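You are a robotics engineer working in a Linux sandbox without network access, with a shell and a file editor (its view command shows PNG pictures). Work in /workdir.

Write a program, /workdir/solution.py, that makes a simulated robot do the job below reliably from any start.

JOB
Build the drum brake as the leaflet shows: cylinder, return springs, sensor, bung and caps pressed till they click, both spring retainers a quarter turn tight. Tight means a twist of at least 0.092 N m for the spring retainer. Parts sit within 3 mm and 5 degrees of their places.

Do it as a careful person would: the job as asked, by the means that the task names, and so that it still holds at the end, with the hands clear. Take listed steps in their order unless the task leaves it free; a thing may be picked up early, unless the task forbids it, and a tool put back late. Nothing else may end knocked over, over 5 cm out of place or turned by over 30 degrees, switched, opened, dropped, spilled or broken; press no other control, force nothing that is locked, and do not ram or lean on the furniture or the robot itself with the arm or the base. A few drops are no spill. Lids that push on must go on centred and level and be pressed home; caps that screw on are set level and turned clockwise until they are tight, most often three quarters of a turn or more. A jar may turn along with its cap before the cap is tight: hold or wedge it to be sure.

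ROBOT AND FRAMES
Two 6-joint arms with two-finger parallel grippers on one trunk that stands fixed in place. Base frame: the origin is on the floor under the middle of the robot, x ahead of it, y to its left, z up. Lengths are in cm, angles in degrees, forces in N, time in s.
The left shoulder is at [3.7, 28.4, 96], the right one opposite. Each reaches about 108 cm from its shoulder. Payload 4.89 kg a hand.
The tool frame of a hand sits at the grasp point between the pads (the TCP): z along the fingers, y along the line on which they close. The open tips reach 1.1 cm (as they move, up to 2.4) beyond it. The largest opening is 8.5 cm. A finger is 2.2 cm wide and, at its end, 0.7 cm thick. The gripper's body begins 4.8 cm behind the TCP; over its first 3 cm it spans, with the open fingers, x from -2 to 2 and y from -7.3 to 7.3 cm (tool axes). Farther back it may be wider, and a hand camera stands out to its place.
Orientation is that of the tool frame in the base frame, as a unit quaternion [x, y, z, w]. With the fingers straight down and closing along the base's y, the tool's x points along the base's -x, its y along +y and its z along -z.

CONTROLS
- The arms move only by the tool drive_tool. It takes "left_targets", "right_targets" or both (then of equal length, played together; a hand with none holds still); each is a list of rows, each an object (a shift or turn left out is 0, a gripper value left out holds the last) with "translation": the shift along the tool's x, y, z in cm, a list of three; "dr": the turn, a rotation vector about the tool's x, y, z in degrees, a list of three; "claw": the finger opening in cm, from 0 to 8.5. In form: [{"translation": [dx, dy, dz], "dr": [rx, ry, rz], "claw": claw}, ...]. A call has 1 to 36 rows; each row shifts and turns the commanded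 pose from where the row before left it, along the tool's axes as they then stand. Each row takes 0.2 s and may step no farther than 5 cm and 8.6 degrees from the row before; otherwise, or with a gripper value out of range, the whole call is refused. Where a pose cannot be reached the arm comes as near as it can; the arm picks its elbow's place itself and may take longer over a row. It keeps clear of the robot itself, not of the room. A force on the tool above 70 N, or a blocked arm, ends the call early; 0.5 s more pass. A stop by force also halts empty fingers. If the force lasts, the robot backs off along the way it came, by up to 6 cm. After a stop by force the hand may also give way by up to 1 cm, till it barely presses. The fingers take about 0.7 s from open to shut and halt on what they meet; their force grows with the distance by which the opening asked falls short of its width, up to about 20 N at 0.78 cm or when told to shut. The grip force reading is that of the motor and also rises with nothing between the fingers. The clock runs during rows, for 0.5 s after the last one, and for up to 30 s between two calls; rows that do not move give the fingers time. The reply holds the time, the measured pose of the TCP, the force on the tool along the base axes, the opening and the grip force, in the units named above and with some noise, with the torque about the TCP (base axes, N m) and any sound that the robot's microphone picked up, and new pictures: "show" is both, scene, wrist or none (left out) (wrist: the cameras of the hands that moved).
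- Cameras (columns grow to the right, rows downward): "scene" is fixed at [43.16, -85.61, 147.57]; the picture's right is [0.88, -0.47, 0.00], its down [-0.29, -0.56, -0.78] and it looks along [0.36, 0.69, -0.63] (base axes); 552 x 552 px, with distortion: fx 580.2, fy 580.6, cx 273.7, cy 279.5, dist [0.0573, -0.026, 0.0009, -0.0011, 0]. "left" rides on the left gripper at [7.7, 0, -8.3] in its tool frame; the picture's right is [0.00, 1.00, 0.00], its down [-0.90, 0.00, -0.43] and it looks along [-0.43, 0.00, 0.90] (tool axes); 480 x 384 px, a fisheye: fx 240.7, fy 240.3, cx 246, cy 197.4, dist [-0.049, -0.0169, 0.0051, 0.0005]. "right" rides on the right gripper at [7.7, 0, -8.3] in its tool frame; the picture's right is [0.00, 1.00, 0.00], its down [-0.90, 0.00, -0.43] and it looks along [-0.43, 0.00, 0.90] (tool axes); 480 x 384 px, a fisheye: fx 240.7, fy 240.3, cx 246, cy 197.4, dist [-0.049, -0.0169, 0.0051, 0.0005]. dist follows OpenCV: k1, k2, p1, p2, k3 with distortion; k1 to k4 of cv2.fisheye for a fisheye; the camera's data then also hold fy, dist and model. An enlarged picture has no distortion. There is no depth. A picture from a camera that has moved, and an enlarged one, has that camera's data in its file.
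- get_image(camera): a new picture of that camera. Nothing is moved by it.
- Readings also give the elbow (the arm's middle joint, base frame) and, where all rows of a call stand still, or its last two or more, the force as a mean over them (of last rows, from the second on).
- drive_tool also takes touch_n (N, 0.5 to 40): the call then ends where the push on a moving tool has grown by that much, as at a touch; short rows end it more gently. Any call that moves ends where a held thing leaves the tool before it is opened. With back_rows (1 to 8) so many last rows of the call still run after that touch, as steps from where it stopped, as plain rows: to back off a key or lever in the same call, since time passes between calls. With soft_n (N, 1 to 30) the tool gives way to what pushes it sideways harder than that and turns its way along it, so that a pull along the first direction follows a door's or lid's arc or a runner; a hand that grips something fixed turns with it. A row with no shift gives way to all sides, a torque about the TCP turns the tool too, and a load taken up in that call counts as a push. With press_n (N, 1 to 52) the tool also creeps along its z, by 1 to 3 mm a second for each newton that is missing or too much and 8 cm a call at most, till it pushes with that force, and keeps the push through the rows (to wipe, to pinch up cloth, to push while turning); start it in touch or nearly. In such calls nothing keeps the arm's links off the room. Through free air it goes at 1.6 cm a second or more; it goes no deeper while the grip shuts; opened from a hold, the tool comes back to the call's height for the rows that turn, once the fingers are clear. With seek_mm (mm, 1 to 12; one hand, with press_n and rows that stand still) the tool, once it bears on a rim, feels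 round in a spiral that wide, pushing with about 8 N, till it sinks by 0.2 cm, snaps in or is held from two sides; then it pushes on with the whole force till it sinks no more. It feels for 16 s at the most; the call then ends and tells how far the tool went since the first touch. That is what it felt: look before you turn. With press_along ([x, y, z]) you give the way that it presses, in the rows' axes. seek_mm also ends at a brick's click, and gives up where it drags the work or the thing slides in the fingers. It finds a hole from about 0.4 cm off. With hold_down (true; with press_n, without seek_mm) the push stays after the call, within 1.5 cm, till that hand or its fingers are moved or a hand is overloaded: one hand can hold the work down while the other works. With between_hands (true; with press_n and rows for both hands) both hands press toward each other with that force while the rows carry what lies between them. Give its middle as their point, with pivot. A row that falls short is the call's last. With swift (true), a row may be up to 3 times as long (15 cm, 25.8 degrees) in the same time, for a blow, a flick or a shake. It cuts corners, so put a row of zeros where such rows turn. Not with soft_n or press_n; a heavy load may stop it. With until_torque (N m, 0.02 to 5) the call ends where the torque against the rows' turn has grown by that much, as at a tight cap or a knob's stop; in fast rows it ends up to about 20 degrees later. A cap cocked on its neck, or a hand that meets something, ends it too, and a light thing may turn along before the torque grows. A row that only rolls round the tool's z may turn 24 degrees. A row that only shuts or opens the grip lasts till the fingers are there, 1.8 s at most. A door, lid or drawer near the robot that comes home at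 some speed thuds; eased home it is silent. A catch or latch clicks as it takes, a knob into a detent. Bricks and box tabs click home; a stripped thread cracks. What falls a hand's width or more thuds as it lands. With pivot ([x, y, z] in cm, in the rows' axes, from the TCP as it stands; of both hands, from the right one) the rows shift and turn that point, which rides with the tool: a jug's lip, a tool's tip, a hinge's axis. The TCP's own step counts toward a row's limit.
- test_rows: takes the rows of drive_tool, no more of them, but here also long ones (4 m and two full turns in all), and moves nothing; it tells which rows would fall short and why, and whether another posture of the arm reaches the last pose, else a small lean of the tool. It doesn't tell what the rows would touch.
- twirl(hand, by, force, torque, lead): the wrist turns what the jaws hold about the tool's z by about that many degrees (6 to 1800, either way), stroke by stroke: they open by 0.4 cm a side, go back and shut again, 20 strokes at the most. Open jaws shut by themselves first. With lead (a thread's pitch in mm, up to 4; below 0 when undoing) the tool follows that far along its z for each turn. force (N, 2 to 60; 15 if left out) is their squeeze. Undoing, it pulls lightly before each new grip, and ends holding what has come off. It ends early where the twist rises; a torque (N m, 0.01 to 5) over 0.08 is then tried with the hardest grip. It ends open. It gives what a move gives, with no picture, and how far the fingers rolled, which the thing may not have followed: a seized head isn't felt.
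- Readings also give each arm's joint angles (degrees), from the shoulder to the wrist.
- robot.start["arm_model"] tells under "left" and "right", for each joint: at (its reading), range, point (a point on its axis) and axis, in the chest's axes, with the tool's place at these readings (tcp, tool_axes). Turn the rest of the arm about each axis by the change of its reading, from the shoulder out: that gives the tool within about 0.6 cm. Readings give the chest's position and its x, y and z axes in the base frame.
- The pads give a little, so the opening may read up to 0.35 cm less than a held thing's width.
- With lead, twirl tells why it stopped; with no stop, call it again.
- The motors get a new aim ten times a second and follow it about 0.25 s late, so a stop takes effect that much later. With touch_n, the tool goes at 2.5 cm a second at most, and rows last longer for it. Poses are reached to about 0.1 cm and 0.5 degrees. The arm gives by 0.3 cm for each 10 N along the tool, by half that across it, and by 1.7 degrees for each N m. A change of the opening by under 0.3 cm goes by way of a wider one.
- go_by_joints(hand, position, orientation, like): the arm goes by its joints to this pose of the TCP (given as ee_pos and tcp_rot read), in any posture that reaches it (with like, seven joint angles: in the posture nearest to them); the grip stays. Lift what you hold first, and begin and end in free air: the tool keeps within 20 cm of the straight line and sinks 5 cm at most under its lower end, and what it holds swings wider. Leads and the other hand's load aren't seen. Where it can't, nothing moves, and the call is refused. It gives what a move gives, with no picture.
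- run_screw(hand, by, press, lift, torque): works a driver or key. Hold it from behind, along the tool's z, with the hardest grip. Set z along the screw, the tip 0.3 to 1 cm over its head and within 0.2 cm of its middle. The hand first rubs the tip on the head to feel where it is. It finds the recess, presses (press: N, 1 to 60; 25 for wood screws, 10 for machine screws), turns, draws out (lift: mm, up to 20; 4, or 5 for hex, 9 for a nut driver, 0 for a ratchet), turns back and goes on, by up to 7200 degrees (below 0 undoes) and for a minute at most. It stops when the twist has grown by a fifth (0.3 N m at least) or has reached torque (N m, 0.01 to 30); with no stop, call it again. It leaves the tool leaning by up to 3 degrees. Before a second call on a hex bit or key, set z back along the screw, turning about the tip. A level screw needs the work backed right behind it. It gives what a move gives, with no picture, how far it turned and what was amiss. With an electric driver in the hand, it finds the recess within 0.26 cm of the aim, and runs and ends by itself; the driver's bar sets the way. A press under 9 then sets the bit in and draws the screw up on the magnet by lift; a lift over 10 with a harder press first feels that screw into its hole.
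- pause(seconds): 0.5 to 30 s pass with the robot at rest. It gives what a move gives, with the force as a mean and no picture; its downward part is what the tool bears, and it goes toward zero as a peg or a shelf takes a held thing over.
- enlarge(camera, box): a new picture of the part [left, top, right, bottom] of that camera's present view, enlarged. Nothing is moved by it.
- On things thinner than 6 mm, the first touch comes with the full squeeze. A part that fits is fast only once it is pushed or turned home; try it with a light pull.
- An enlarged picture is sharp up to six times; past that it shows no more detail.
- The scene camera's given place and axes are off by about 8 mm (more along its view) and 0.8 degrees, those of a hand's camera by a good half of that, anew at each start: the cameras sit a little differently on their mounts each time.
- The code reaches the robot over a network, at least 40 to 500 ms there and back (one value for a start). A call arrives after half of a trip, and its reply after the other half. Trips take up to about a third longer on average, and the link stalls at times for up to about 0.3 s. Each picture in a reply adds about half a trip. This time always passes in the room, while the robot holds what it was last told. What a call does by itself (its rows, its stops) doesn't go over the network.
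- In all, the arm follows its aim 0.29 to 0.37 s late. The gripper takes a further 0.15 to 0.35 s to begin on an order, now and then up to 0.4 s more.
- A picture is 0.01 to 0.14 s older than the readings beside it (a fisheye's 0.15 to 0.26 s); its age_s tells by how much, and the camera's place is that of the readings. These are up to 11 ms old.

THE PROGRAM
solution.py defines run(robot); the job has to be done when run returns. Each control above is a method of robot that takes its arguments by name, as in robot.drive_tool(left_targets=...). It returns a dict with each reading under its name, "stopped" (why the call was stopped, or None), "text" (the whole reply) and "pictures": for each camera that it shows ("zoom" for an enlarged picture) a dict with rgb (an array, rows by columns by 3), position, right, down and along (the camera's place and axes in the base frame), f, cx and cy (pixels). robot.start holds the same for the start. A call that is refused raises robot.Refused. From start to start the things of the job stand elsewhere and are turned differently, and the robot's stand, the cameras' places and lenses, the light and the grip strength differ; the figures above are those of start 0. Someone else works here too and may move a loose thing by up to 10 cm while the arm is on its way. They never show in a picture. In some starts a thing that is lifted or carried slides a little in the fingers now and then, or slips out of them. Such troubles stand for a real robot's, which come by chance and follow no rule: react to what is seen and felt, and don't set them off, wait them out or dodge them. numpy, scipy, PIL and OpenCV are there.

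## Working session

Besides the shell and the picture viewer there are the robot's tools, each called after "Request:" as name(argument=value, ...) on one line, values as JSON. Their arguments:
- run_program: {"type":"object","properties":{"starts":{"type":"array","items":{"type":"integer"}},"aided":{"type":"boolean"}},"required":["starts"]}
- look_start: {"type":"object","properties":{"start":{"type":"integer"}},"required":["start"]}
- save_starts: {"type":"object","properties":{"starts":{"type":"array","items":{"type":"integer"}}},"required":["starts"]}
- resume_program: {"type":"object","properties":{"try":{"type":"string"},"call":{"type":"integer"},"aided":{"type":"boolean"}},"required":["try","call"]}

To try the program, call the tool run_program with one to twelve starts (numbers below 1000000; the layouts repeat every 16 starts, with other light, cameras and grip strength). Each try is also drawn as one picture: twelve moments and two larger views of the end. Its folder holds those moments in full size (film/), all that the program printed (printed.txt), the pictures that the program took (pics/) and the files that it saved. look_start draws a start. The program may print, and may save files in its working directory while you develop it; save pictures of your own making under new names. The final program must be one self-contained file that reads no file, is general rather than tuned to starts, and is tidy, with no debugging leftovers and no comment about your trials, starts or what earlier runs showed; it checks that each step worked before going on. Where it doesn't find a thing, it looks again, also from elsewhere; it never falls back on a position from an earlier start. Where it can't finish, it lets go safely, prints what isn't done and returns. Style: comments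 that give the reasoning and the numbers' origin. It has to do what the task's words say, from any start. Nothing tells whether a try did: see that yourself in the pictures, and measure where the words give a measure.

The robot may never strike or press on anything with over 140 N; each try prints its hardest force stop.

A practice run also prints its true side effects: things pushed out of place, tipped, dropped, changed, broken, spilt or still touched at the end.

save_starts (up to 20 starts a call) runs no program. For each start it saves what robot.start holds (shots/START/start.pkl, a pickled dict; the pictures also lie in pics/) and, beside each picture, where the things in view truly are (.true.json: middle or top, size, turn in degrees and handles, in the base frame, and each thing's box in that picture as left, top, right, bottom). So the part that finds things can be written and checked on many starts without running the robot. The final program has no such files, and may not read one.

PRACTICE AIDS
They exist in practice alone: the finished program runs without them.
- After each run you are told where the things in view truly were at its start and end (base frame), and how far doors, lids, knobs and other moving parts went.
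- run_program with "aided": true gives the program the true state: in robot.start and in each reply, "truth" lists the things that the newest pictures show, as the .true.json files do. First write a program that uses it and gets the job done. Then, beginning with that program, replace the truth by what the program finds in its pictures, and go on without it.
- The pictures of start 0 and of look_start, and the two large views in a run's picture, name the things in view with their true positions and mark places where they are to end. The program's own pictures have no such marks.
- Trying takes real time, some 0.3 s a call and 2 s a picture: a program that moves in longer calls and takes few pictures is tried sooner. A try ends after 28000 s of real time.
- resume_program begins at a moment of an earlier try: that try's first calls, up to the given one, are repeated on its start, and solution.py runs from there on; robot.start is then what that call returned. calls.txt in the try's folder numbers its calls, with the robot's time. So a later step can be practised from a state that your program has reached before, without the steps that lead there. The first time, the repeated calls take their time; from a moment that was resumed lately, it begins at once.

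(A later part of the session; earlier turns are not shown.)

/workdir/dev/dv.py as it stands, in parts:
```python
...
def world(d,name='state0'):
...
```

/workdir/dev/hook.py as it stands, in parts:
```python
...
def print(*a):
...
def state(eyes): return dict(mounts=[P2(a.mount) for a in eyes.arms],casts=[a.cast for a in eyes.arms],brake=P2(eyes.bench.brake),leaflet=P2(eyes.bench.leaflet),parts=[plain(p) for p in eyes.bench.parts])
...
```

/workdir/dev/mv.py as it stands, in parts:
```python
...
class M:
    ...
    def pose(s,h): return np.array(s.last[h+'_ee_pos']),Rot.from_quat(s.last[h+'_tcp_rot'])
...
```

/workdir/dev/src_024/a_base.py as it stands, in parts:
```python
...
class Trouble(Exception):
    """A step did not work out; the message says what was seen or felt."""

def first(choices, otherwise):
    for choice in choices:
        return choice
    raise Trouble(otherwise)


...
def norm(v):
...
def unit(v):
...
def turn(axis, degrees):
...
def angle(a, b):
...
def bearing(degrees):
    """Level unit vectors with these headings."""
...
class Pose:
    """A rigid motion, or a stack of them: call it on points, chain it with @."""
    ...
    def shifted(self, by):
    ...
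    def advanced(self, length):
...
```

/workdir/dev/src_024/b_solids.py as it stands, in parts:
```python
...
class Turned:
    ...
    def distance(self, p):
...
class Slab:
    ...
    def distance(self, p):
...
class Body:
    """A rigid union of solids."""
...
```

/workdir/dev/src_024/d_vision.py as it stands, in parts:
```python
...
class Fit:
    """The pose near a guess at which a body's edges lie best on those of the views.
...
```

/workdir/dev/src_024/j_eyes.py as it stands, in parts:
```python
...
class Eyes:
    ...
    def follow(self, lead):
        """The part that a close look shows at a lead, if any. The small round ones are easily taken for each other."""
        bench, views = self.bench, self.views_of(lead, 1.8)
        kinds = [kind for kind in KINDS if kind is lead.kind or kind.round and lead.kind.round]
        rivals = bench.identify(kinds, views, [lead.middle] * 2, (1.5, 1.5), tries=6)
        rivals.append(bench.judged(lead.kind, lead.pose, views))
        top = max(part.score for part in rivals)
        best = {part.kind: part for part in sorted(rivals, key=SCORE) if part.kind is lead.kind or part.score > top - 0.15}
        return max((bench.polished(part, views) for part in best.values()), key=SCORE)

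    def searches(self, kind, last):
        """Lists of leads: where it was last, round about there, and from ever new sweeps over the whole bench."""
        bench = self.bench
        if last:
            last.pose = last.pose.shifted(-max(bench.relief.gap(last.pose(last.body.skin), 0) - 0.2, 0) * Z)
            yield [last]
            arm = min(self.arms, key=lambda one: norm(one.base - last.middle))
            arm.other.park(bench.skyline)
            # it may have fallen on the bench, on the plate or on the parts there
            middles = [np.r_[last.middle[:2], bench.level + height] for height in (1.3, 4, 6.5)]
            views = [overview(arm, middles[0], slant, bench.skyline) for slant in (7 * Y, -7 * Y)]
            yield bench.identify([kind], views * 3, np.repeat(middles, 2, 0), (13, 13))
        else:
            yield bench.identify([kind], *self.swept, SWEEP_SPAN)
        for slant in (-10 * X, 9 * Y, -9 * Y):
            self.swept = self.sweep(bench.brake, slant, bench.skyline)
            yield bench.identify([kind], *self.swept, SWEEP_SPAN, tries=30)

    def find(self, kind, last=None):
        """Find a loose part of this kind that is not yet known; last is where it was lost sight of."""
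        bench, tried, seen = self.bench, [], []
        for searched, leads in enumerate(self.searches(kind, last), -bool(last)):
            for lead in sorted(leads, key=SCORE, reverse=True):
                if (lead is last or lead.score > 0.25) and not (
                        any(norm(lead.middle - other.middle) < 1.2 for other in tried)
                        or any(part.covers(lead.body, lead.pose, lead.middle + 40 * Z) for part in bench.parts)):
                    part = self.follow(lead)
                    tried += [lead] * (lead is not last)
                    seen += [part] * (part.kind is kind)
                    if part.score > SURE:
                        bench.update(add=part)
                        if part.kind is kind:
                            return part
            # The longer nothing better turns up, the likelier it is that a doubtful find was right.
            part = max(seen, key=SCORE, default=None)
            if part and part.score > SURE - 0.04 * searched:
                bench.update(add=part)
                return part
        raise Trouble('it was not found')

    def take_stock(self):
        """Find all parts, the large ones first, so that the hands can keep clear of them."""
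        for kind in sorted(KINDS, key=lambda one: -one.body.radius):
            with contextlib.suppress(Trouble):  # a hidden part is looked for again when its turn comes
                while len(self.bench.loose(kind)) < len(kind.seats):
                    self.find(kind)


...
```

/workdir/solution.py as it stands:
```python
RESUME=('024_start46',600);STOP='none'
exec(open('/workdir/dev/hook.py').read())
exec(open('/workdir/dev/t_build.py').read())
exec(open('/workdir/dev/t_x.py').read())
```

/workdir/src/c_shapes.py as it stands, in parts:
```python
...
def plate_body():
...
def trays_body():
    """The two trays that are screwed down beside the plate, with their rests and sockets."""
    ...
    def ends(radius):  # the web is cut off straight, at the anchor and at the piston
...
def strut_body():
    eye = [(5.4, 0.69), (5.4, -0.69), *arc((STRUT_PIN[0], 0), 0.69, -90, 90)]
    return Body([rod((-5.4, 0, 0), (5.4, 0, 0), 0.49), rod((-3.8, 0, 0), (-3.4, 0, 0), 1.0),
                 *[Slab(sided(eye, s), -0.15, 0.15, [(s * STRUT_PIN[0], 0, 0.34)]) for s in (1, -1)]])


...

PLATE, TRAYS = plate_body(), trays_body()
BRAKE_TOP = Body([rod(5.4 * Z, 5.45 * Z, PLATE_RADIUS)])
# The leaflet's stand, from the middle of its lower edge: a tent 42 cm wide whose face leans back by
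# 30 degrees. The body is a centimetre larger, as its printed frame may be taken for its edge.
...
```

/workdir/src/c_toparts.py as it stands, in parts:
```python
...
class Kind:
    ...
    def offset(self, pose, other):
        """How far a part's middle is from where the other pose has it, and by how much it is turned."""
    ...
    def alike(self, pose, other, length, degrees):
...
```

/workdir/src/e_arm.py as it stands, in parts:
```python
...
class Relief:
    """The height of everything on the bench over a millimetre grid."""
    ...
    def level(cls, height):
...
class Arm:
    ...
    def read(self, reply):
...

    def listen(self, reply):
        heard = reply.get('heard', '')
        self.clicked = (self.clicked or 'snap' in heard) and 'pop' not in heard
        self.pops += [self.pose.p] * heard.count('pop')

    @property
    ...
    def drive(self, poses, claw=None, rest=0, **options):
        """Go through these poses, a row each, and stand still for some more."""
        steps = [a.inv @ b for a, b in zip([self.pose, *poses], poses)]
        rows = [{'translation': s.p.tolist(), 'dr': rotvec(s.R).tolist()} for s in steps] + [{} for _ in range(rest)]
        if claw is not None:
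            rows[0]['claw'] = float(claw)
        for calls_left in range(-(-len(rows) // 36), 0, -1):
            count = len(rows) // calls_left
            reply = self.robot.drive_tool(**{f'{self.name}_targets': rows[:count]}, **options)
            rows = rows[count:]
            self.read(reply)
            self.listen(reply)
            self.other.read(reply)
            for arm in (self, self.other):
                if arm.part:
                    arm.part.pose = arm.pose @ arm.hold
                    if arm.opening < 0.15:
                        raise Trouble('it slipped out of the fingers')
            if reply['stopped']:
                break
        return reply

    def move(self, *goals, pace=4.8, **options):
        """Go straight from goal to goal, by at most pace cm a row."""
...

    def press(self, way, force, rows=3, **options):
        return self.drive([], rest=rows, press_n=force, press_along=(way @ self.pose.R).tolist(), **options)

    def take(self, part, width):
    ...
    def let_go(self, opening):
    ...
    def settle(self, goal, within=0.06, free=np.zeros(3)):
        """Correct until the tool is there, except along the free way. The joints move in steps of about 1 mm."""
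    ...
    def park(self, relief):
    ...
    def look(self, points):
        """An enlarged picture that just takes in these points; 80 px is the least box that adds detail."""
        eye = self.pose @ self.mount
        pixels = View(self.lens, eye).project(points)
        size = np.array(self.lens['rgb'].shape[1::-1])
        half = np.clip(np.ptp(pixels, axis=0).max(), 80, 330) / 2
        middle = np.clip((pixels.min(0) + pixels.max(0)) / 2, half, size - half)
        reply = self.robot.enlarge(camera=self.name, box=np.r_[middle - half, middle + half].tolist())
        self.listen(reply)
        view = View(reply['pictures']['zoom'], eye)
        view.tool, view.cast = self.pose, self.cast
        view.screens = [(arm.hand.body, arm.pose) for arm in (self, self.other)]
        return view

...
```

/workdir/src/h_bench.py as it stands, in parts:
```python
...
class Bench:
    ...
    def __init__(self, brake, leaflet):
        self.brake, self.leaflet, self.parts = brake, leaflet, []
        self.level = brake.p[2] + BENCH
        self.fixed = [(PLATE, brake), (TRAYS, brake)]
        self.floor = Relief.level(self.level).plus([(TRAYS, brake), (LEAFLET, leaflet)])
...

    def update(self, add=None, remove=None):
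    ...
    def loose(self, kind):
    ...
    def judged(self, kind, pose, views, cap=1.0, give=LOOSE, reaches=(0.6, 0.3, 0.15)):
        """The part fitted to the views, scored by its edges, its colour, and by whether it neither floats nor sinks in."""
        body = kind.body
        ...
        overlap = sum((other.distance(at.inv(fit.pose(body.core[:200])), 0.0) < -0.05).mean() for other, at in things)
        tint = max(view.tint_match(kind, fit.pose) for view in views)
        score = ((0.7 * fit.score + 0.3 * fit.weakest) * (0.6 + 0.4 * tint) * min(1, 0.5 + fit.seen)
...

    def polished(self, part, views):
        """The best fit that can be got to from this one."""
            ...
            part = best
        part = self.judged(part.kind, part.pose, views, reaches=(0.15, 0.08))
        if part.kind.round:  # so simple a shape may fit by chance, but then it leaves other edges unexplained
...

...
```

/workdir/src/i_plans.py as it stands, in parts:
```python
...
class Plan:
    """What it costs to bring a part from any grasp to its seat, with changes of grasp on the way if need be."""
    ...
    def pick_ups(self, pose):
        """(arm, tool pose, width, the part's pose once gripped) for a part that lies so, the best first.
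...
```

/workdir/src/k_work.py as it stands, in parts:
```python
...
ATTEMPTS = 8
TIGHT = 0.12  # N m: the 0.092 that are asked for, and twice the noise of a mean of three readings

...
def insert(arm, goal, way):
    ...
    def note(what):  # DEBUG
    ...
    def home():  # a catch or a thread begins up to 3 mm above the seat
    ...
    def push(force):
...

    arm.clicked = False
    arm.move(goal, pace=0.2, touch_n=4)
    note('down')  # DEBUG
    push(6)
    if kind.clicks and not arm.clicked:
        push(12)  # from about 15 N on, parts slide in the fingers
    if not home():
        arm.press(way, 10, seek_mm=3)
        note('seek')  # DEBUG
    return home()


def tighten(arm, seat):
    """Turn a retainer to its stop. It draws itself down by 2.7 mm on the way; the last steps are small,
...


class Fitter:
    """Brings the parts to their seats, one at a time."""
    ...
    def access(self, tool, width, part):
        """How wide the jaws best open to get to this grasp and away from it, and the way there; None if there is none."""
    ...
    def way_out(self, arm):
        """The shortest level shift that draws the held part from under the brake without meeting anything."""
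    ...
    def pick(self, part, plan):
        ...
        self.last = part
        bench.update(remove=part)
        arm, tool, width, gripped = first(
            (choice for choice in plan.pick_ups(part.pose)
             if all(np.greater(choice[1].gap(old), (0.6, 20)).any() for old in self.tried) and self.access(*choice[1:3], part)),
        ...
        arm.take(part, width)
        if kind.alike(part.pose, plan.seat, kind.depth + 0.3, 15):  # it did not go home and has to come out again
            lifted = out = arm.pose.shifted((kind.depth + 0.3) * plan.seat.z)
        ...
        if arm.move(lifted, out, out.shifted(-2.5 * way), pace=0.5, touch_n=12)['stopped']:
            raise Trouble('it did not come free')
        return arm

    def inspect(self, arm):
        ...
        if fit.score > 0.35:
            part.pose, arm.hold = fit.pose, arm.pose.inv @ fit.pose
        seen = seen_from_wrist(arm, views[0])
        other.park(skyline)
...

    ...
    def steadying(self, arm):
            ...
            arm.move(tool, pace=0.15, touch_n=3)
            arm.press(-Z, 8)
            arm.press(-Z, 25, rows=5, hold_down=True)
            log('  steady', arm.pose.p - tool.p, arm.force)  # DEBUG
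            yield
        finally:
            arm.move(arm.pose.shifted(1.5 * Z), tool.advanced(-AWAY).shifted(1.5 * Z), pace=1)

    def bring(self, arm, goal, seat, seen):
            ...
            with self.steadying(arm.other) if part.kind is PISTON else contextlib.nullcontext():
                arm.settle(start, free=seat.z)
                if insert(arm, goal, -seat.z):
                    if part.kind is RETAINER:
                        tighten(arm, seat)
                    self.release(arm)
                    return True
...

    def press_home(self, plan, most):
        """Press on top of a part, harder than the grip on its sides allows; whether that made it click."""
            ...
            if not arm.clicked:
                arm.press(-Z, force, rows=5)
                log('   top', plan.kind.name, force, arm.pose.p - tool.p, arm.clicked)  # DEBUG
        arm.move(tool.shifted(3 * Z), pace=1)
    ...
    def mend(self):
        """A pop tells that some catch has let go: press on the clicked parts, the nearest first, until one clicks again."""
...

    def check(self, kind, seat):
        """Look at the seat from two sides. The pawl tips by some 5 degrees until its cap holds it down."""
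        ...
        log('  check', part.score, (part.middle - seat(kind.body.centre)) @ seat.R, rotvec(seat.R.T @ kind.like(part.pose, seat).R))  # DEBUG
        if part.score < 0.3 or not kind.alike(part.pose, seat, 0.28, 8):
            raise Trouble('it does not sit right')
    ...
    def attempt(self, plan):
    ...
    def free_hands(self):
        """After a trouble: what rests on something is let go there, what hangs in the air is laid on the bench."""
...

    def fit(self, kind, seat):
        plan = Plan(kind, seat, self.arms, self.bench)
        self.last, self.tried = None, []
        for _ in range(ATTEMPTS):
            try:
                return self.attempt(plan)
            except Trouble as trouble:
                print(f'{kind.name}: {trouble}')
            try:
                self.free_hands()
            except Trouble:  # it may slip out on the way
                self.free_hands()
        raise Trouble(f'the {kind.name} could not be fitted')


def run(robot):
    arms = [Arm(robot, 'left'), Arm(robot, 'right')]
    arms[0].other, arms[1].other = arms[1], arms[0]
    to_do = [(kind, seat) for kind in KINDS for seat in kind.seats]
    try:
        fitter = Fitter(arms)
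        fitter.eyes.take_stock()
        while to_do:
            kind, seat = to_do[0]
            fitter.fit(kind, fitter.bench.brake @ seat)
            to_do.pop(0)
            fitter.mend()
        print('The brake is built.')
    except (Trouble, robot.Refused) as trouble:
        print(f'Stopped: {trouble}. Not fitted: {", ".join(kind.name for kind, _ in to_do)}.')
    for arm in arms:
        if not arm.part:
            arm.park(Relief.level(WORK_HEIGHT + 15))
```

```bash
cd /workdir; ./dv <<'E'
# strut direction
sub('c_sh',"""PLATE, TRAYS = plate_body(), trays_body()
""","""PLATE, TRAYS = plate_body(), trays_body()
STRUT_ROD, STAR_WHEEL = Body([rod((-5.4, 0, 0), (5.4, 0, 0), 0.49)]), Body([rod((-3.8, 0, 0), (-3.4, 0, 0), 0.97)])
""")
sub('c_sh',"""    return Body([rod((-5.4, 0, 0), (5.4, 0, 0), 0.49), rod((-3.8, 0, 0), (-3.4, 0, 0), 1.0),
""","""    return Body([*STRUT_ROD.solids, *STAR_WHEEL.solids,
""")
open('/workdir/src/d_vision.py','a').write('''

def right_way_round(kind, pose, views):
    """A strut fits almost as well end for end, so its thin star wheel is looked for by itself at both ends."""
    def wheel(at):
        return Fit(STAR_WHEEL, at, views, (0.15,), [(STRUT_ROD, at)], (at, np.eye(3), (0.02,) * 3 + (0.2,) * 3)).score

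    other = pose @ Pose(R=turn(Z, 180))
    return other if kind is STRUT and wheel(other) > wheel(pose) + 0.1 else pose
''')
sub('h_',"part = self.judged(part.kind, part.pose, views, reaches=(0.15, 0.08))","part = self.judged(part.kind, right_way_round(part.kind, part.pose, views), views, reaches=(0.15, 0.08))")
sub('h_',"""        tint = max(view""","""        overlap += any(norm(fit.pose(body.centre) - self.brake((*at, TRAY + 0.3))) < 0.6 for at in SOCKETS)  # they look like caps
        tint = max(view""")
sub('k_',"""            part.pose, arm.hold = fit.pose, arm.pose.inv @ fit.pose
""","""            part.pose = right_way_round(part.kind, fit.pose, views)
            arm.hold = arm.pose.inv @ part.pose
""")
# missed
sub('h_',"""        self.brake, self.leaflet, self.parts = brake, leaflet, []
""","""        self.brake, self.leaflet, self.parts = brake, leaflet, []
        self.missed = []  # where the part in work seemed to be, but could not be taken up
""")
sub('j_',"""        return max((bench.polished(part, views) for part in best.values()), key=SCORE)
""","""        part = max((bench.polished(part, views) for part in best.values()), key=SCORE)
        if sum(norm(part.middle - place) < 1 for place in bench.missed) > 2:  # perhaps it only looks like the part
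            part.score = min(part.score, SURE - 0.03)
        return part
""")
sub('k_',"""        bench.update(remove=part)
        arm, tool""","""        bench.update(remove=part)
        bench.missed.append(part.middle)
        arm, tool""")
sub('k_',"""            raise Trouble('it did not come free')
""","""            raise Trouble('it did not come free')
        bench.missed.clear()
""")
sub('a_','''def first(choices''','''class Missing(Exception):
    """A part is nowhere to be seen, from wherever one looks."""


def first(choices''')
sub('j_',"raise Trouble('it was not found')","raise Missing(f'no {kind.name} was found')")
sub('j_',"contextlib.suppress(Trouble)","contextlib.suppress(Trouble, Missing)")
sub('j_',"for slant in (-10 * X, 9 * Y, -9 * Y):","for slant in (-10 * X, 9 * Y, -9 * Y, -16 * X):")

# steadying, pressing
sub('k_',"""TIGHT = 0.12 ""","""PLUMB = unit((-0.12, 0, -1))  # the arm gives in such a way that a push aimed thus bears straight down
TIGHT = 0.12 """)
sub('k_',"""            arm.press(-Z, 8)
            arm.press(-Z, 25, rows=5, hold_down=True)
            log('  steady', arm.pose.p - tool.p, arm.force)  # DEBUG
            yield
        finally:
            arm.move(arm.pose.shifted(1.5 * Z), tool.advanced(-AWAY).shifted(1.5 * Z), pace=1)
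""","""            arm.press(PLUMB, 8)
            arm.press(PLUMB, 25, rows=5, hold_down=True)
            log('  steady', arm.pose.p - tool.p, arm.force)  # DEBUG
            yield
        finally:
            arm.move(arm.pose.shifted(-1.8 * PLUMB), pace=0.3)
            arm.move(tool.advanced(-AWAY).shifted(1.5 * Z), pace=1)
""")
sub('k_',"arm.press(-Z, force, rows=5)\n                log('   top'","arm.press(PLUMB, force, rows=5)\n                log('   top'")

# pawl cap
sub('k_','''def tighten(arm, seat):''','''def flatten_pawl(arm, goal):
    """The pawl tips toward its tail by 5 degrees and jams so, and its cap would catch before it has pressed it flat.
    A cap only catches when it is centred; so it presses the pawl down while it is held to one side on the pin."""
    arm.move(goal, pace=0.1, touch_n=2)
    for radius in (0.08, 0.16):  # it may bear on the shoulder under the pin's point
        if arm.pose.p[2] > goal.p[2] + 0.23:
            circle = [arm.pose.shifted(radius * way) for way in bearing(np.arange(0, 400, 40))]
            arm.drive([*circle, arm.pose], press_n=1.5, press_along=(-Z @ arm.pose.R).tolist())
    log('   enter', arm.pose.p - goal.p, arm.force, arm.clicked)  # DEBUG
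    centred = arm.pose
    arm.press(-Y, 4)
    log('   aside', arm.pose.p - goal.p, arm.force, arm.clicked)  # DEBUG
    arm.press(PLUMB, 7, rows=6)
    log('   flat', arm.pose.p - goal.p, arm.force, arm.clicked)  # DEBUG
    arm.move(arm.pose.shifted((centred.p - arm.pose.p) * Y), pace=0.05, rest=2, press_n=6, press_along=(-Z @ arm.pose.R).tolist())
    log('   back', arm.pose.p - goal.p, arm.force, arm.clicked)  # DEBUG


def tighten(arm, seat):''')
sub('k_',"""    arm.clicked = False
    arm.move(goal, pace=0.2, touch_n=4)
    note('down')  # DEBUG
""","""    if not home():
        arm.move(goal, pace=0.2, touch_n=4)
    note('down')  # DEBUG
""")
sub('k_',"""                arm.settle(start, free=seat.z)
""","""                arm.settle(start, free=seat.z)
                arm.clicked = False
                if part.kind is CAP and seat.p[1] > self.bench.brake.p[1]:
                    flatten_pawl(arm, goal)
""")
sub('k_',"""        \"\"\"Look at the seat from two sides. The pawl tips by some 5 degrees until its cap holds it down.\"\"\"""",
"""        \"\"\"Look at the seat from two sides. The pawl tips until its cap holds it down; the narrow lever's roll is hard to see.\"\"\"""")
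sub('k_',"""        if part.score < 0.3 or not kind.alike(part.pose, seat, 0.28, 8):""",
"""        if part.score < 0.3 or not kind.alike(right_way_round(kind, part.pose, views), seat, 0.28, 15 if kind is LEVER else 8):""")
sub('k_',"if kind.alike(part.pose, plan.seat, kind.depth + 0.3, 15):","if kind.alike(part.pose, plan.seat, kind.depth + 0.3, 15) or kind.alike(part.pose, plan.seat, 0.4, 181):")
E
grep -n "press_along" src/*.py
```

```text
src/e_arm.py:178:        return self.drive([], rest=rows, press_n=force, press_along=(way @ self.pose.R).tolist(), **options)
src/k_work.py:81:            arm.drive([*circle, arm.pose], press_n=1.5, press_along=(-Z @ arm.pose.R).tolist())
src/k_work.py:88:    arm.move(arm.pose.shifted((centred.p - arm.pose.p) * Y), pace=0.05, rest=2, press_n=6, press_along=(-Z @ arm.pose.R).tolist())
src/k_work.py:95:    arm.move(arm.pose.turned(turn(-Z, 72), seat.p), press_n=4, press_along=(-Z @ arm.pose.R).tolist(), rest=1)
```

```bash
cd /workdir; cat src/k_work.py | sed -n 1,200p; grep -n "right_way_round\|Missing\|missed" src/*.py
```

```text
# ---------------------------------------------------------------------------- handling

ATTEMPTS = 8
PLUMB = unit((-0.12, 0, -1))  # the arm gives in such a way that a push aimed thus bears straight down
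TIGHT = 0.12  # N m: the 0.092 that are asked for, and twice the noise of a mean of three readings


def steepest(tool):
    """The steepest way along which the pads can slide past the part's sides."""
    return unit(tool.R[2, 1] * tool.R[:, 1] - Z)


def in_hand(arm, views):
    """The best fit of the held part. The pads square it up and centre it, but it may slide and turn on them."""
    body, pose, (across, closing, ahead) = arm.part.body, arm.part.pose, arm.pose.R.T
    slid = [pose.shifted(x * across + z * ahead) for x, z in ((0, 0.5), (0, 1), (0, -0.5), (0.6, 0), (-0.6, 0), (1.2, 0), (-1.2, 0))]
    swung = [pose.turned(turn(closing, degrees), arm.pose(2 * Z)) for degrees in (6, -6, 15, -15, 30, -30, 55, -55)]
    fit, *others = (Fit(body, guess, views, belief=(guess, arm.pose.R, (0.6, 0.1, 0.6, 20, 20, 5)), most=300)
                    for guess in [pose, *slid, *swung])
    return max([fit, *others], key=lambda one: one.score * min(0.5 + one.seen, 1) + 0.04 * (one is fit))


def shown(arm, degrees):
    """How much of the held part is to be seen from opposite the hand's camera, or so many degrees to one side of that."""
    body, eye = arm.part.body, turn(Z, degrees) @ (-15, 0, -8)
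    points = arm.hold(thinned(body.skin, 1000))
    points = points[~arm.hand.body.hides(points, eye, 9)]
    return len(np.unique(((points @ frame(Z, eye))[:, :2] * 4).round(), axis=0))


def seen_from_wrist(arm, view):
    """Where the hand's own camera shows the held part's outline, in cm across its line of sight."""
    body, pose = arm.part.body, arm.part.pose
    sight = frame(arm.pose.R[:, 1], arm.part.middle - view.eye.p)
    fit = Fit(body, pose, [view], (0.25, 0.1), belief=(pose, sight, (0.5, 0.01, 0.01, 0.1, 2, 0.1)))
    return (fit.pose(thinned(body.skin, 50)) - arm.pose.p) @ sight[:, 0], fit.score


def insert(arm, goal, way):
    """Push the held part this way, and feel for the hole if it bears on a rim; whether it went home."""
    kind = arm.part.kind

    def short():
        return (goal.p - arm.pose.p) @ way

    def note(what):  # DEBUG
        log('  ', what, arm.pose.p - goal.p, arm.force, 'CLICK' * arm.clicked)  # DEBUG

    def home():  # a catch or a thread begins up to 3 mm above the seat
        return arm.clicked or short() < (0.45 if kind is RETAINER else 0.25)

    def push(force):
        for _ in range(4):
            before = short()
            arm.press(way, force, rows=5)
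            note(f'p{force}')  # DEBUG
            if home() or before - short() < 0.3:
                return

    if not home():
        arm.move(goal, pace=0.2, touch_n=4)
    note('down')  # DEBUG
    push(6)
    if kind.clicks and not arm.clicked:
        push(12)  # from about 15 N on, parts slide in the fingers
    if not home():
        arm.press(way, 10, seek_mm=3)
        note('seek')  # DEBUG
    return home()


def flatten_pawl(arm, goal):
    """The pawl tips toward its tail by 5 degrees and jams so, and its cap would catch before it has pressed it flat.
    A cap only catches when it is centred; so it presses the pawl down while it is held to one side on the pin."""
    arm.move(goal, pace=0.1, touch_n=2)
    for radius in (0.08, 0.16):  # it may bear on the shoulder under the pin's point
        if arm.pose.p[2] > goal.p[2] + 0.23:
            circle = [arm.pose.shifted(radius * way) for way in bearing(np.arange(0, 400, 40))]
            arm.drive([*circle, arm.pose], press_n=1.5, press_along=(-Z @ arm.pose.R).tolist())
    log('   enter', arm.pose.p - goal.p, arm.force, arm.clicked)  # DEBUG
    centred = arm.pose
    arm.press(-Y, 4)
    log('   aside', arm.pose.p - goal.p, arm.force, arm.clicked)  # DEBUG
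    arm.press(PLUMB, 7, rows=6)
    log('   flat', arm.pose.p - goal.p, arm.force, arm.clicked)  # DEBUG
    arm.move(arm.pose.shifted((centred.p - arm.pose.p) * Y), pace=0.05, rest=2, press_n=6, press_along=(-Z @ arm.pose.R).tolist())
    log('   back', arm.pose.p - goal.p, arm.force, arm.clicked)  # DEBUG


def tighten(arm, seat):
    """Turn a retainer to its stop. It draws itself down by 2.7 mm on the way; the last steps are small,
    because the pads ride over its flutes at about 0.17 N m."""
    arm.move(arm.pose.turned(turn(-Z, 72), seat.p), press_n=4, press_along=(-Z @ arm.pose.R).tolist(), rest=1)
    near, twists = arm.pose, []
    for degrees in range(2, 100, 2):
        arm.move(near.turned(turn(-Z, degrees), seat.p))
        twists.append(arm.torque[2] + np.cross((arm.pose.p - seat.p) / 100, arm.force)[2])
        if sum(twists[-3:]) / 3 > TIGHT - 0.015 * (degrees > 40):
            log('  twist', np.array(twists))  # DEBUG
            return
    log('  twist', np.array(twists))  # DEBUG
    raise Trouble('it did not get tight')


class Fitter:
    """Brings the parts to their seats, one at a time."""

    def __init__(self, arms):
        self.arms, self.eyes = arms, Eyes(arms)
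        self.bench = self.eyes.bench
        self.last = None  # the part in work, where it was last known to be
        self.tried = []   # the grasps that were tried on it

    def access(self, tool, width, part):
        """How wide the jaws best open to get to this grasp and away from it, and the way there; None if there is none."""
        bench = self.bench
        for space, way in ((bench.relief, steepest(tool)), (bench.hollows(), tool.z)):
            for slack, margin in ((2.0, 0.7), (1.3, 0.5), (0.9, 0.3), (3.5, 0.3), (5, 0.3), (SLACK, 0)):
                opening = min(width + slack, WIDE_OPEN)
                points = tool(hand_at(round(opening, 1)).fingers) - np.outer((0, 0.4, 0.8, 1.5, 2.5, 4), way)[:, None]
                if (space.gap(points, margin).min() > 0.04 and bench.relief.gap(points[-1], 0) > 0
                        and part.body.distance(part.pose.inv(points)).min() > 0.05 + margin / 3):
                    return opening, way
        return None

    def way_out(self, arm):
        """The shortest level shift that draws the held part from under the brake without meeting anything."""
        bench, part = self.bench, arm.part
        roof = Relief.level(0).plus([(PLATE, bench.brake)] + [(one.body, one.pose) for one in bench.parts if one.seated])
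        points = np.vstack([part.pose(thinned(part.body.skin, 500)), arm.pose(thinned(arm.hand.fingers, 300))]) + 0.25 * Z
        options = []
        for way in bearing(np.arange(0, 360, 15)):
            cost = 0
            for length in np.arange(0, 28, 0.25):
                moved = points + length * way
                cost += sum(3 * (body.distance(at.inv(moved), 0.1).min() < 0.05) for body, at in 4 * bench.fixed + bench.things())
                if roof.gap(moved, 0) > -0.2:
                    close = sum(roof.gap(moved, margin) < -0.2 for margin in (0.2, 0.4, 0.7))
                    options.append((cost + length + close, length * way))
                    if not close:
                        break
        return min(options, key=lambda option: option[0])[1]

    def pick(self, part, plan):
        """Take the part up; the arm that holds it."""
        bench, kind = self.bench, part.kind
        self.last = part
        bench.update(remove=part)
        bench.missed.append(part.middle)
        arm, tool, width, gripped = first(
            (choice for choice in plan.pick_ups(part.pose)
             if all(np.greater(choice[1].gap(old), (0.6, 20)).any() for old in self.tried) and self.access(*choice[1:3], part)),
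            'no hand can get at it')
        self.tried.append(tool)
        opening, way = self.access(tool, width, part)
        arm.travel(tool.shifted(-4 * way), bench.skyline, claw=opening, rest=2)
        fit = Fit(part.body, part.pose, [arm.look(outline(part.body, part.pose, 0.6))], screens=bench.fixed + bench.things(),
                  belief=(part.pose, np.eye(3), (0.2, 0.2, 0.01, 0.3, 0.3, 3)))
        log('  pre', arm.name, tool.z, arm.opening, gripped.gap(part.pose)[1], fit.score, fit.seen, *kind.offset(fit.pose, part.pose))  # DEBUG
        if fit.seen > 0.2 and (fit.score < 0.35 or not kind.alike(fit.pose, part.pose, 0.25, 5)):
            raise Trouble('it is not where it was seen')
        for goal in (tool.shifted(-1.2 * way), tool):
            if arm.move(goal, pace=0.5, touch_n=5)['stopped'] and arm.pose.gap(tool)[0] > 0.25:
                raise Trouble('the fingers met something on their way down')
        part.pose = gripped
        arm.take(part, width)
        if kind.alike(part.pose, plan.seat, kind.depth + 0.3, 15) or kind.alike(part.pose, plan.seat, 0.4, 181):  # it did not go home and has to come out again
            lifted = out = arm.pose.shifted((kind.depth + 0.3) * plan.seat.z)
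        else:
            lifted = arm.pose.shifted(0.25 * Z)
            out = lifted.shifted(self.way_out(arm))
        if arm.move(lifted, out, out.shifted(-2.5 * way), pace=0.5, touch_n=12)['stopped']:
            raise Trouble('it did not come free')
        bench.missed.clear()
        return arm

    def inspect(self, arm):
        """Measure how the part lies in the fingers: the hand's own camera looks between them from one side,
        the other hand's from the other. Gives what the own camera saw, to tell later whether the part has slid."""
        skyline, other, part = self.bench.skyline, arm.other, arm.part
        other.park(skyline)
        aslant = arm.side * min(5 * part.body.radius, 40)
        if shown(arm, aslant) < 0.4 * shown(arm, 70 * arm.side):
            aslant = 70 * arm.side
        station = Pose(self.bench.brake((-5 * arm.side, -7, 13)), turn(Z, -aslant) @ frame(arm.side * X, -Z))
        arm.travel(station.shifted(max(2 - arm.headroom(station, skyline), 0) * Z), skyline)
        post = other.aimed(part.middle, max(18, 2.9 * part.body.radius), sight_line(90 * arm.side, 32), 90 - 90 * arm.side, 0)
        post = post.shifted(max(1.5 - other.headroom(post, skyline), 0) * Z)
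        while other.room(post) < 4:
            post = post.advanced(-1)
        other.travel(post, skyline, claw=WIDE_OPEN, rest=2)
        views = [one.look(outline(part.body, part.pose, 1.0)) for one in (arm, other)]
        fit = in_hand(arm, views)
        log('  insp', fit.score, fit.weakest, fit.seen, (arm.pose.inv @ fit.pose)(part.body.centre) - arm.hold(part.body.centre), rotvec(arm.pose.R.T @ fit.pose.R @ arm.hold.R.T), 'w', arm.opening)  # DEBUG
        if fit.score > 0.35:
            part.pose = right_way_round(part.kind, fit.pose, views)
            arm.hold = arm.pose.inv @ part.pose
        seen = seen_from_wrist(arm, views[0])
src/a_base.py:26:class Missing(Exception):
src/d_vision.py:218:def right_way_round(kind, pose, views):
src/h_bench.py:33:        self.missed = []  # where the part in work seemed to be, but could not be taken up
src/h_bench.py:111:        part = self.judged(part.kind, right_way_round(part.kind, part.pose, views), views, reaches=(0.15, 0.08))
src/j_eyes.py:79:        if sum(norm(part.middle - place) < 1 for place in bench.missed) > 2:  # perhaps it only looks like the part
src/j_eyes.py:121:        raise Missing(f'no {kind.name} was found')
src/j_eyes.py:126:            with contextlib.suppress(Trouble, Missing):  # a hidden part is looked for again when its turn comes
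src/k_work.py:151:        bench.missed.append(part.middle)
src/k_work.py:176:        bench.missed.clear()
src/k_work.py:198:            part.pose = right_way_round(part.kind, fit.pose, views)
src/k_work.py:305:        if part.score < 0.3 or not kind.alike(right_way_round(kind, part.pose, views), seat, 0.28, 15 if kind is LEVER else 8):
```

```bash
cd /workdir; ./dv <<'E'
sub('e_',"""    def press(self, way, force, rows=3, **options):
        return self.drive([], rest=rows, press_n=force, press_along=(way @ self.pose.R).tolist(), **options)
""","""    def pushing(self, way, force):
        \"\"\"The options that make a call keep up this push.\"\"\"
        return {'press_n': force, 'press_along': (way @ self.pose.R).tolist()}

    def press(self, way, force, rows=3, **options):
        return self.drive([], rest=rows, **self.pushing(way, force), **options)
""")
sub('k_',"press_n=1.5, press_along=(-Z @ arm.pose.R).tolist())","**arm.pushing(-Z, 1.5))")
sub('k_',"press_n=6, press_along=(-Z @ arm.pose.R).tolist())","**arm.pushing(-Z, 6))")
sub('k_',"press_n=4, press_along=(-Z @ arm.pose.R).tolist(), rest=1)","rest=1, **arm.pushing(-Z, 4))")
sub('k_',"""        if kind.alike(part.pose, plan.seat, kind.depth + 0.3, 15) or kind.alike(part.pose, plan.seat, 0.4, 181):  # it did not go home and has to come out again
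            lifted = out = arm.pose.shifted((kind.depth + 0.3) * plan.seat.z)
""","""        if kind.alike(part.pose, plan.seat, kind.depth + 0.3, 15) or kind.offset(part.pose, plan.seat)[0] < 0.4:
            lifted = out = arm.pose.shifted((kind.depth + 0.3) * plan.seat.z)  # it sits wrong and has to come out again
""")
sub('k_',"""        options = []
        for way in bearing(np.arange(0, 360, 15)):
            cost = 0
            for length in np.arange(0, 28, 0.25):
                moved = points + length * way
                cost += sum(3 * (body.distance(at.inv(moved), 0.1).min() < 0.05) for body, at in 4 * bench.fixed + bench.things())
                if roof.gap(moved, 0) > -0.2:
                    close = sum(roof.gap(moved, margin) < -0.2 for margin in (0.2, 0.4, 0.7))
                    options.append((cost + length + close, length * way))
                    if not close:
                        break
        return min(options, key=lambda option: option[0])[1]
""","""        # what it costs to brush against each thing; a loose one gives way
        things = [(10, *thing) for thing in bench.fixed] + [(10 if one.seated else 2.5, one.body, one.pose) for one in bench.parts]
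        least, best = np.inf, None
        for way in bearing(np.arange(0, 360, 15)):
            brushing = 0
            for length in np.arange(0, 40, 0.25):
                if brushing + length >= least:
                    break
                moved = points + length * way
                brushing += sum(cost for cost, body, at in things if body.distance(at.inv(moved), 0.1).min() < 0.05)
                under, *close = (roof.gap(moved, margin) < -0.2 for margin in (0, 0.2, 0.4, 0.7))
                if not under and brushing + length + sum(close) < least:
                    least, best = brushing + length + sum(close), length * way
        return best
""")
s=open('/workdir/src/k_work.py').read()
a=s.index("        bench = self.bench\n        for arm in 3 * self.arms:");b=s.index("    def check(self")
s=s[:a]+'''        bench = self.bench
        for _ in range(ATTEMPTS):
            pops = self.arms[0].pops or self.arms[1].pops
            if not pops:
                return
            where = pops.pop()
            for part in sorted(bench.parts, key=lambda one: norm(one.pose(one.body.skin) - where).min()):
                with contextlib.suppress(Trouble):
                    if part.seated and part.kind.clicks and self.press_home(Plan(part.kind, part.pose, self.arms, bench), 16):
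                        break

'''+s[b:]
a=s.index("    def fit(self")
s=s[:a]+'''    def fit(self, kind, seat):
        plan = Plan(kind, seat, self.arms, self.bench)
        self.last, self.tried = None, []
        for _ in range(ATTEMPTS):
            try:
                self.free_hands()
                return self.attempt(plan)
            except Trouble as trouble:
                print(f'{kind.name}: {trouble}')
        raise Trouble(f'the {kind.name} could not be fitted')


def withdraw(arm):
    """Lower what the hand still holds until it rests, let go, and get clear of the work."""
    with contextlib.suppress(Trouble):
        if arm.part:
            arm.move(arm.pose.shifted(-30 * Z), pace=0.5, touch_n=4)
    if arm.part:
        arm.let_go(arm.opening + SLACK)
    arm.park(Relief.level(WORK_HEIGHT + 15))


def run(robot):
    arms = [Arm(robot, 'left'), Arm(robot, 'right')]
    arms[0].other, arms[1].other = arms[1], arms[0]
    to_do = [(kind, seat) for kind in KINDS for seat in kind.seats]
    try:
        fitter = Fitter(arms)
        fitter.eyes.take_stock()
        while to_do:
            kind, seat = to_do[0]
            fitter.fit(kind, fitter.bench.brake @ seat)
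            to_do.pop(0)
            fitter.mend()
        print('The brake is built.')
    except (Trouble, Missing) as trouble:
        print(f'Stopped: {trouble}. Not fitted: {", ".join(kind.name for kind, _ in to_do)}.')
    for arm in arms:
        withdraw(arm)
'''
s=s.replace("""                self.free_hands()
                return self.attempt(plan)""","""                if self.last:
                    self.free_hands()
                return self.attempt(plan)""")
s=s.replace("ATTEMPTS = 8","ATTEMPTS = 10")
open('/workdir/src/k_work.py','w').write(s)
sub('e_',"""    def listen(self, reply):
        heard = reply.get('heard', '')
        self.clicked = (self.clicked or 'snap' in heard) and 'pop' not in heard
        self.pops += [self.pose.p] * heard.count('pop')
""","""    def call(self, control, **arguments):
        \"\"\"Use one of the robot's controls, and listen for catches that take or let go meanwhile.\"\"\"
        try:
            reply = control(**arguments)
        except self.robot.Refused as refusal:
            raise Trouble(f'a call was refused: {refusal}') from refusal
        for sound in (reply.get('heard') or '').split(','):
            if 'snap' in sound:
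                self.clicked = True
            elif 'pop' in sound:
                self.clicked = False
                self.pops.append(self.pose.p)
        return reply
""")
sub('e_',"""            reply = self.robot.drive_tool(**{f'{self.name}_targets': rows[:count]}, **options)
""","""            reply = self.call(self.robot.drive_tool, **{f'{self.name}_targets': rows[:count]}, **options)
""")
sub('e_',"""            self.read(reply)
            self.listen(reply)
            self.other.read(reply)
            for arm in (self, self.other):
""","""            self.read(reply)
            self.other.read(reply)
            for arm in (self, self.other):
""")
sub('e_',"""        reply = self.robot.enlarge(camera=self.name, box=np.r_[middle - half, middle + half].tolist())
        self.listen(reply)
""","""        reply = self.call(self.robot.enlarge, camera=self.name, box=np.r_[middle - half, middle + half].tolist())
""")
E
cat > build <<'E'
#!/bin/bash
# ./build -> final solution.py ; ./build dev -> logging wrapper
cd /workdir
if [ "$1" = dev ]; then
printf "RESUME=${2:-None};STOP='${3:-none}'\nexec(open('/workdir/dev/hook.py').read())\nexec(open('/workdir/dev/t_build.py').read())\n" > solution.py
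else
python - <<'P'
import glob,re
s=''.join(open(f).read() for f in sorted(glob.glob('src/*.py')))
s=''.join(l for l in s.splitlines(True) if not l.rstrip().endswith('# DEBUG'))
s=re.sub(r'\n\n\n+( +\S)',r'\n\n\1',s);s=re.sub(r'\n{4,}','\n\n\n',s)
open('solution.py','w').write(s);compile(s,'s','exec');print(len(s.splitlines()),'lines; longest',max(map(len,s.splitlines())))
P
fi
E
chmod +x build; ./build; python -m pyflakes solution.py 2>&1 | head; cat runs/02[2-4]*/log.txt | grep '##' | awk '{print $4,$5}' | sed 's/stopped.*//; s/None.*//' | sort | uniq -c; ./build dev; cat solution.py
```

```text
2253 lines; longest 138
python3.13: No module named pyflakes
      8 
     12 pop 
     53 snap 
      2 thud 
      1 thud, thud
RESUME=None;STOP='none'
exec(open('/workdir/dev/hook.py').read())
exec(open('/workdir/dev/t_build.py').read())
```

```bash
cd /workdir; ./dv <<'E'
# offline: can every part of the eight known stock-takings be picked, and how far is it drawn out
A=arms();F=Fitter.__new__(Fitter);F.arms=A
todo=[(k,s) for k in KINDS for s in k.seats]
for d in ('024_start42','024_start46','024_start39'):
    states=sorted(int(re.findall(r'state(\d+)',f)[0]) for f in glob.glob(f'/workdir/runs/{d}/state*'))
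    out=[]
    for (kind,seat),n in zip(todo,states):
        b,st=world(d,f'state{n}');F.bench=b
        if not b.loose(kind): continue
        p=min(b.loose(kind),key=lambda q:norm(q.middle-(b.brake@seat).p));b.update(remove=p)
        t=time.time();plan=Plan(kind,b.brake@seat,A,b)
        c=next((c for c in plan.pick_ups(p.pose) if F.access(*c[1:3],p)),None)
        if c is None: out.append((kind.name,'NONE'));continue
        a=c[0];a.pose=c[1];a.part=p;a.opening=np.array(c[2]);t1=time.time();w=F.way_out(a)
        out.append((kind.name[:6],a.name[0],round(angle(c[1].z,-Z)),round(c[3].gap(p.pose)[1]),round(norm(w),1),round(t1-t,1),round(time.time()-t1,1)))
    print(d,out)
E
```

```text
024_start42 [('wheel ', 'l', 14, 0, 0.0, 0.5, 0.0), ('piston', 'l', 20, 0, 0.0, 0.3, 0.0), ('piston', 'l', 7, 0, 0.0, 0.2, 0.0), ('bung', 'r', 15, 0, 0.0, 0.3, 0.0), ('sensor', 'l', 0, 0, 0.0, 0.8, 0.0), ('blue s', 'r', 0, 0, 0.0, 0.7, 0.0), ('silver', 'l', 0, 0, 0.0, 0.8, 0.0), ('strut', 'l', 7, 0, 0.0, 0.8, 0.0), ('red re', 'l', 30, 0, 0.0, 0.9, 0.0), ('green ', 'l', 15, 0, 0.0, 0.6, 0.0), ('hold-d', 'r', 30, 0, 0.0, 0.8, 0.0), ('hold-d', 'r', 1, 0, 0.0, 1.0, 0.0), ('spring', 'r', 0, 0, 0.0, 0.6, 0.0), ('spring', 'r', 0, 0, 0.0, 0.5, 0.0), ('pawl', 'r', 4, 0, 0.0, 0.6, 0.0), ('lever', 'r', 3, 0, 0.0, 0.6, 0.0), ('pivot ', 'l', 0, 0, 0.0, 0.3, 0.0), ('pivot ', 'r', 15, 0, 0.0, 0.2, 0.0)]
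024_start46 [('wheel ', 'r', 15, 0, 0.0, 0.4, 0.0), ('piston', 'l', 20, 0, 0.0, 0.3, 0.0), ('piston', 'l', 13, 0, 0.0, 0.2, 0.0), ('bung', 'r', 0, 0, 0.0, 0.3, 0.0), ('sensor', 'l', 15, 0, 0.0, 0.8, 0.0), ('blue s', 'r', 0, 0, 0.5, 0.6, 0.1), ('silver', 'l', 0, 0, 1.2, 0.7, 0.2), ('strut', 'l', 14, 0, 0.0, 0.9, 0.0), ('red re', 'l', 15, 0, 0.0, 0.8, 0.0), ('green ', 'l', 5, 0, 0.0, 0.6, 0.0), ('hold-d', 'r', 0, 0, 0.5, 0.5, 0.1), ('hold-d', 'r', 1, 0, 0.0, 1.0, 0.1), ('spring', 'r', 0, 0, 0.0, 0.5, 0.0), ('spring', 'r', 52, 0, 0.0, 0.4, 0.0), ('pawl', 'r', 11, 0, 0.0, 0.5, 0.0), ('lever', 'r', 45, 40, 0.0, 0.5, 0.0), ('pivot ', 'r', 15, 0, 0.0, 0.3, 0.1), ('pivot ', 'r', 15, 0, 0.0, 0.2, 0.0)]
024_start39 [('wheel ', 'l', 9, 0, 0.0, 0.4, 0.0), ('piston', 'l', 21, 0, 0.0, 0.3, 0.0), ('piston', 'r', 20, 0, 0.0, 0.2, 0.0), ('bung', 'r', 0, 0, 0.0, 0.3, 0.0), ('sensor', 'l', 0, 0, 0.0, 0.7, 0.0), ('blue s', 'r', 0, 0, 2.5, 0.7, 1.2), ('silver', 'l', 0, 0, 0.2, 0.7, 0.2), ('strut', 'l', 4, 0, 0.0, 0.7, 0.0), ('red re', 'l', 1, 0, 0.0, 0.8, 0.0), ('green ', 'l', 1, 0, 0.0, 0.5, 0.0), ('hold-d', 'r', 1, 0, 0.0, 0.8, 0.0), ('hold-d', 'r', 1, 0, 0.0, 1.0, 0.0), ('spring', 'r', 0, 0, 0.0, 0.5, 0.0), ('spring', 'r', 0, 0, 0.0, 0.5, 0.0), ('pawl', 'r', 27, 0, 0.0, 0.5, 0.0), ('lever', 'r', 30, 0, 0.0, 0.5, 0.0), ('pivot ', 'r', 15, 0, 0.0, 0.2, 0.0), ('pivot ', 'r', 0, 0, 0.0, 0.2, 0.0)]
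```

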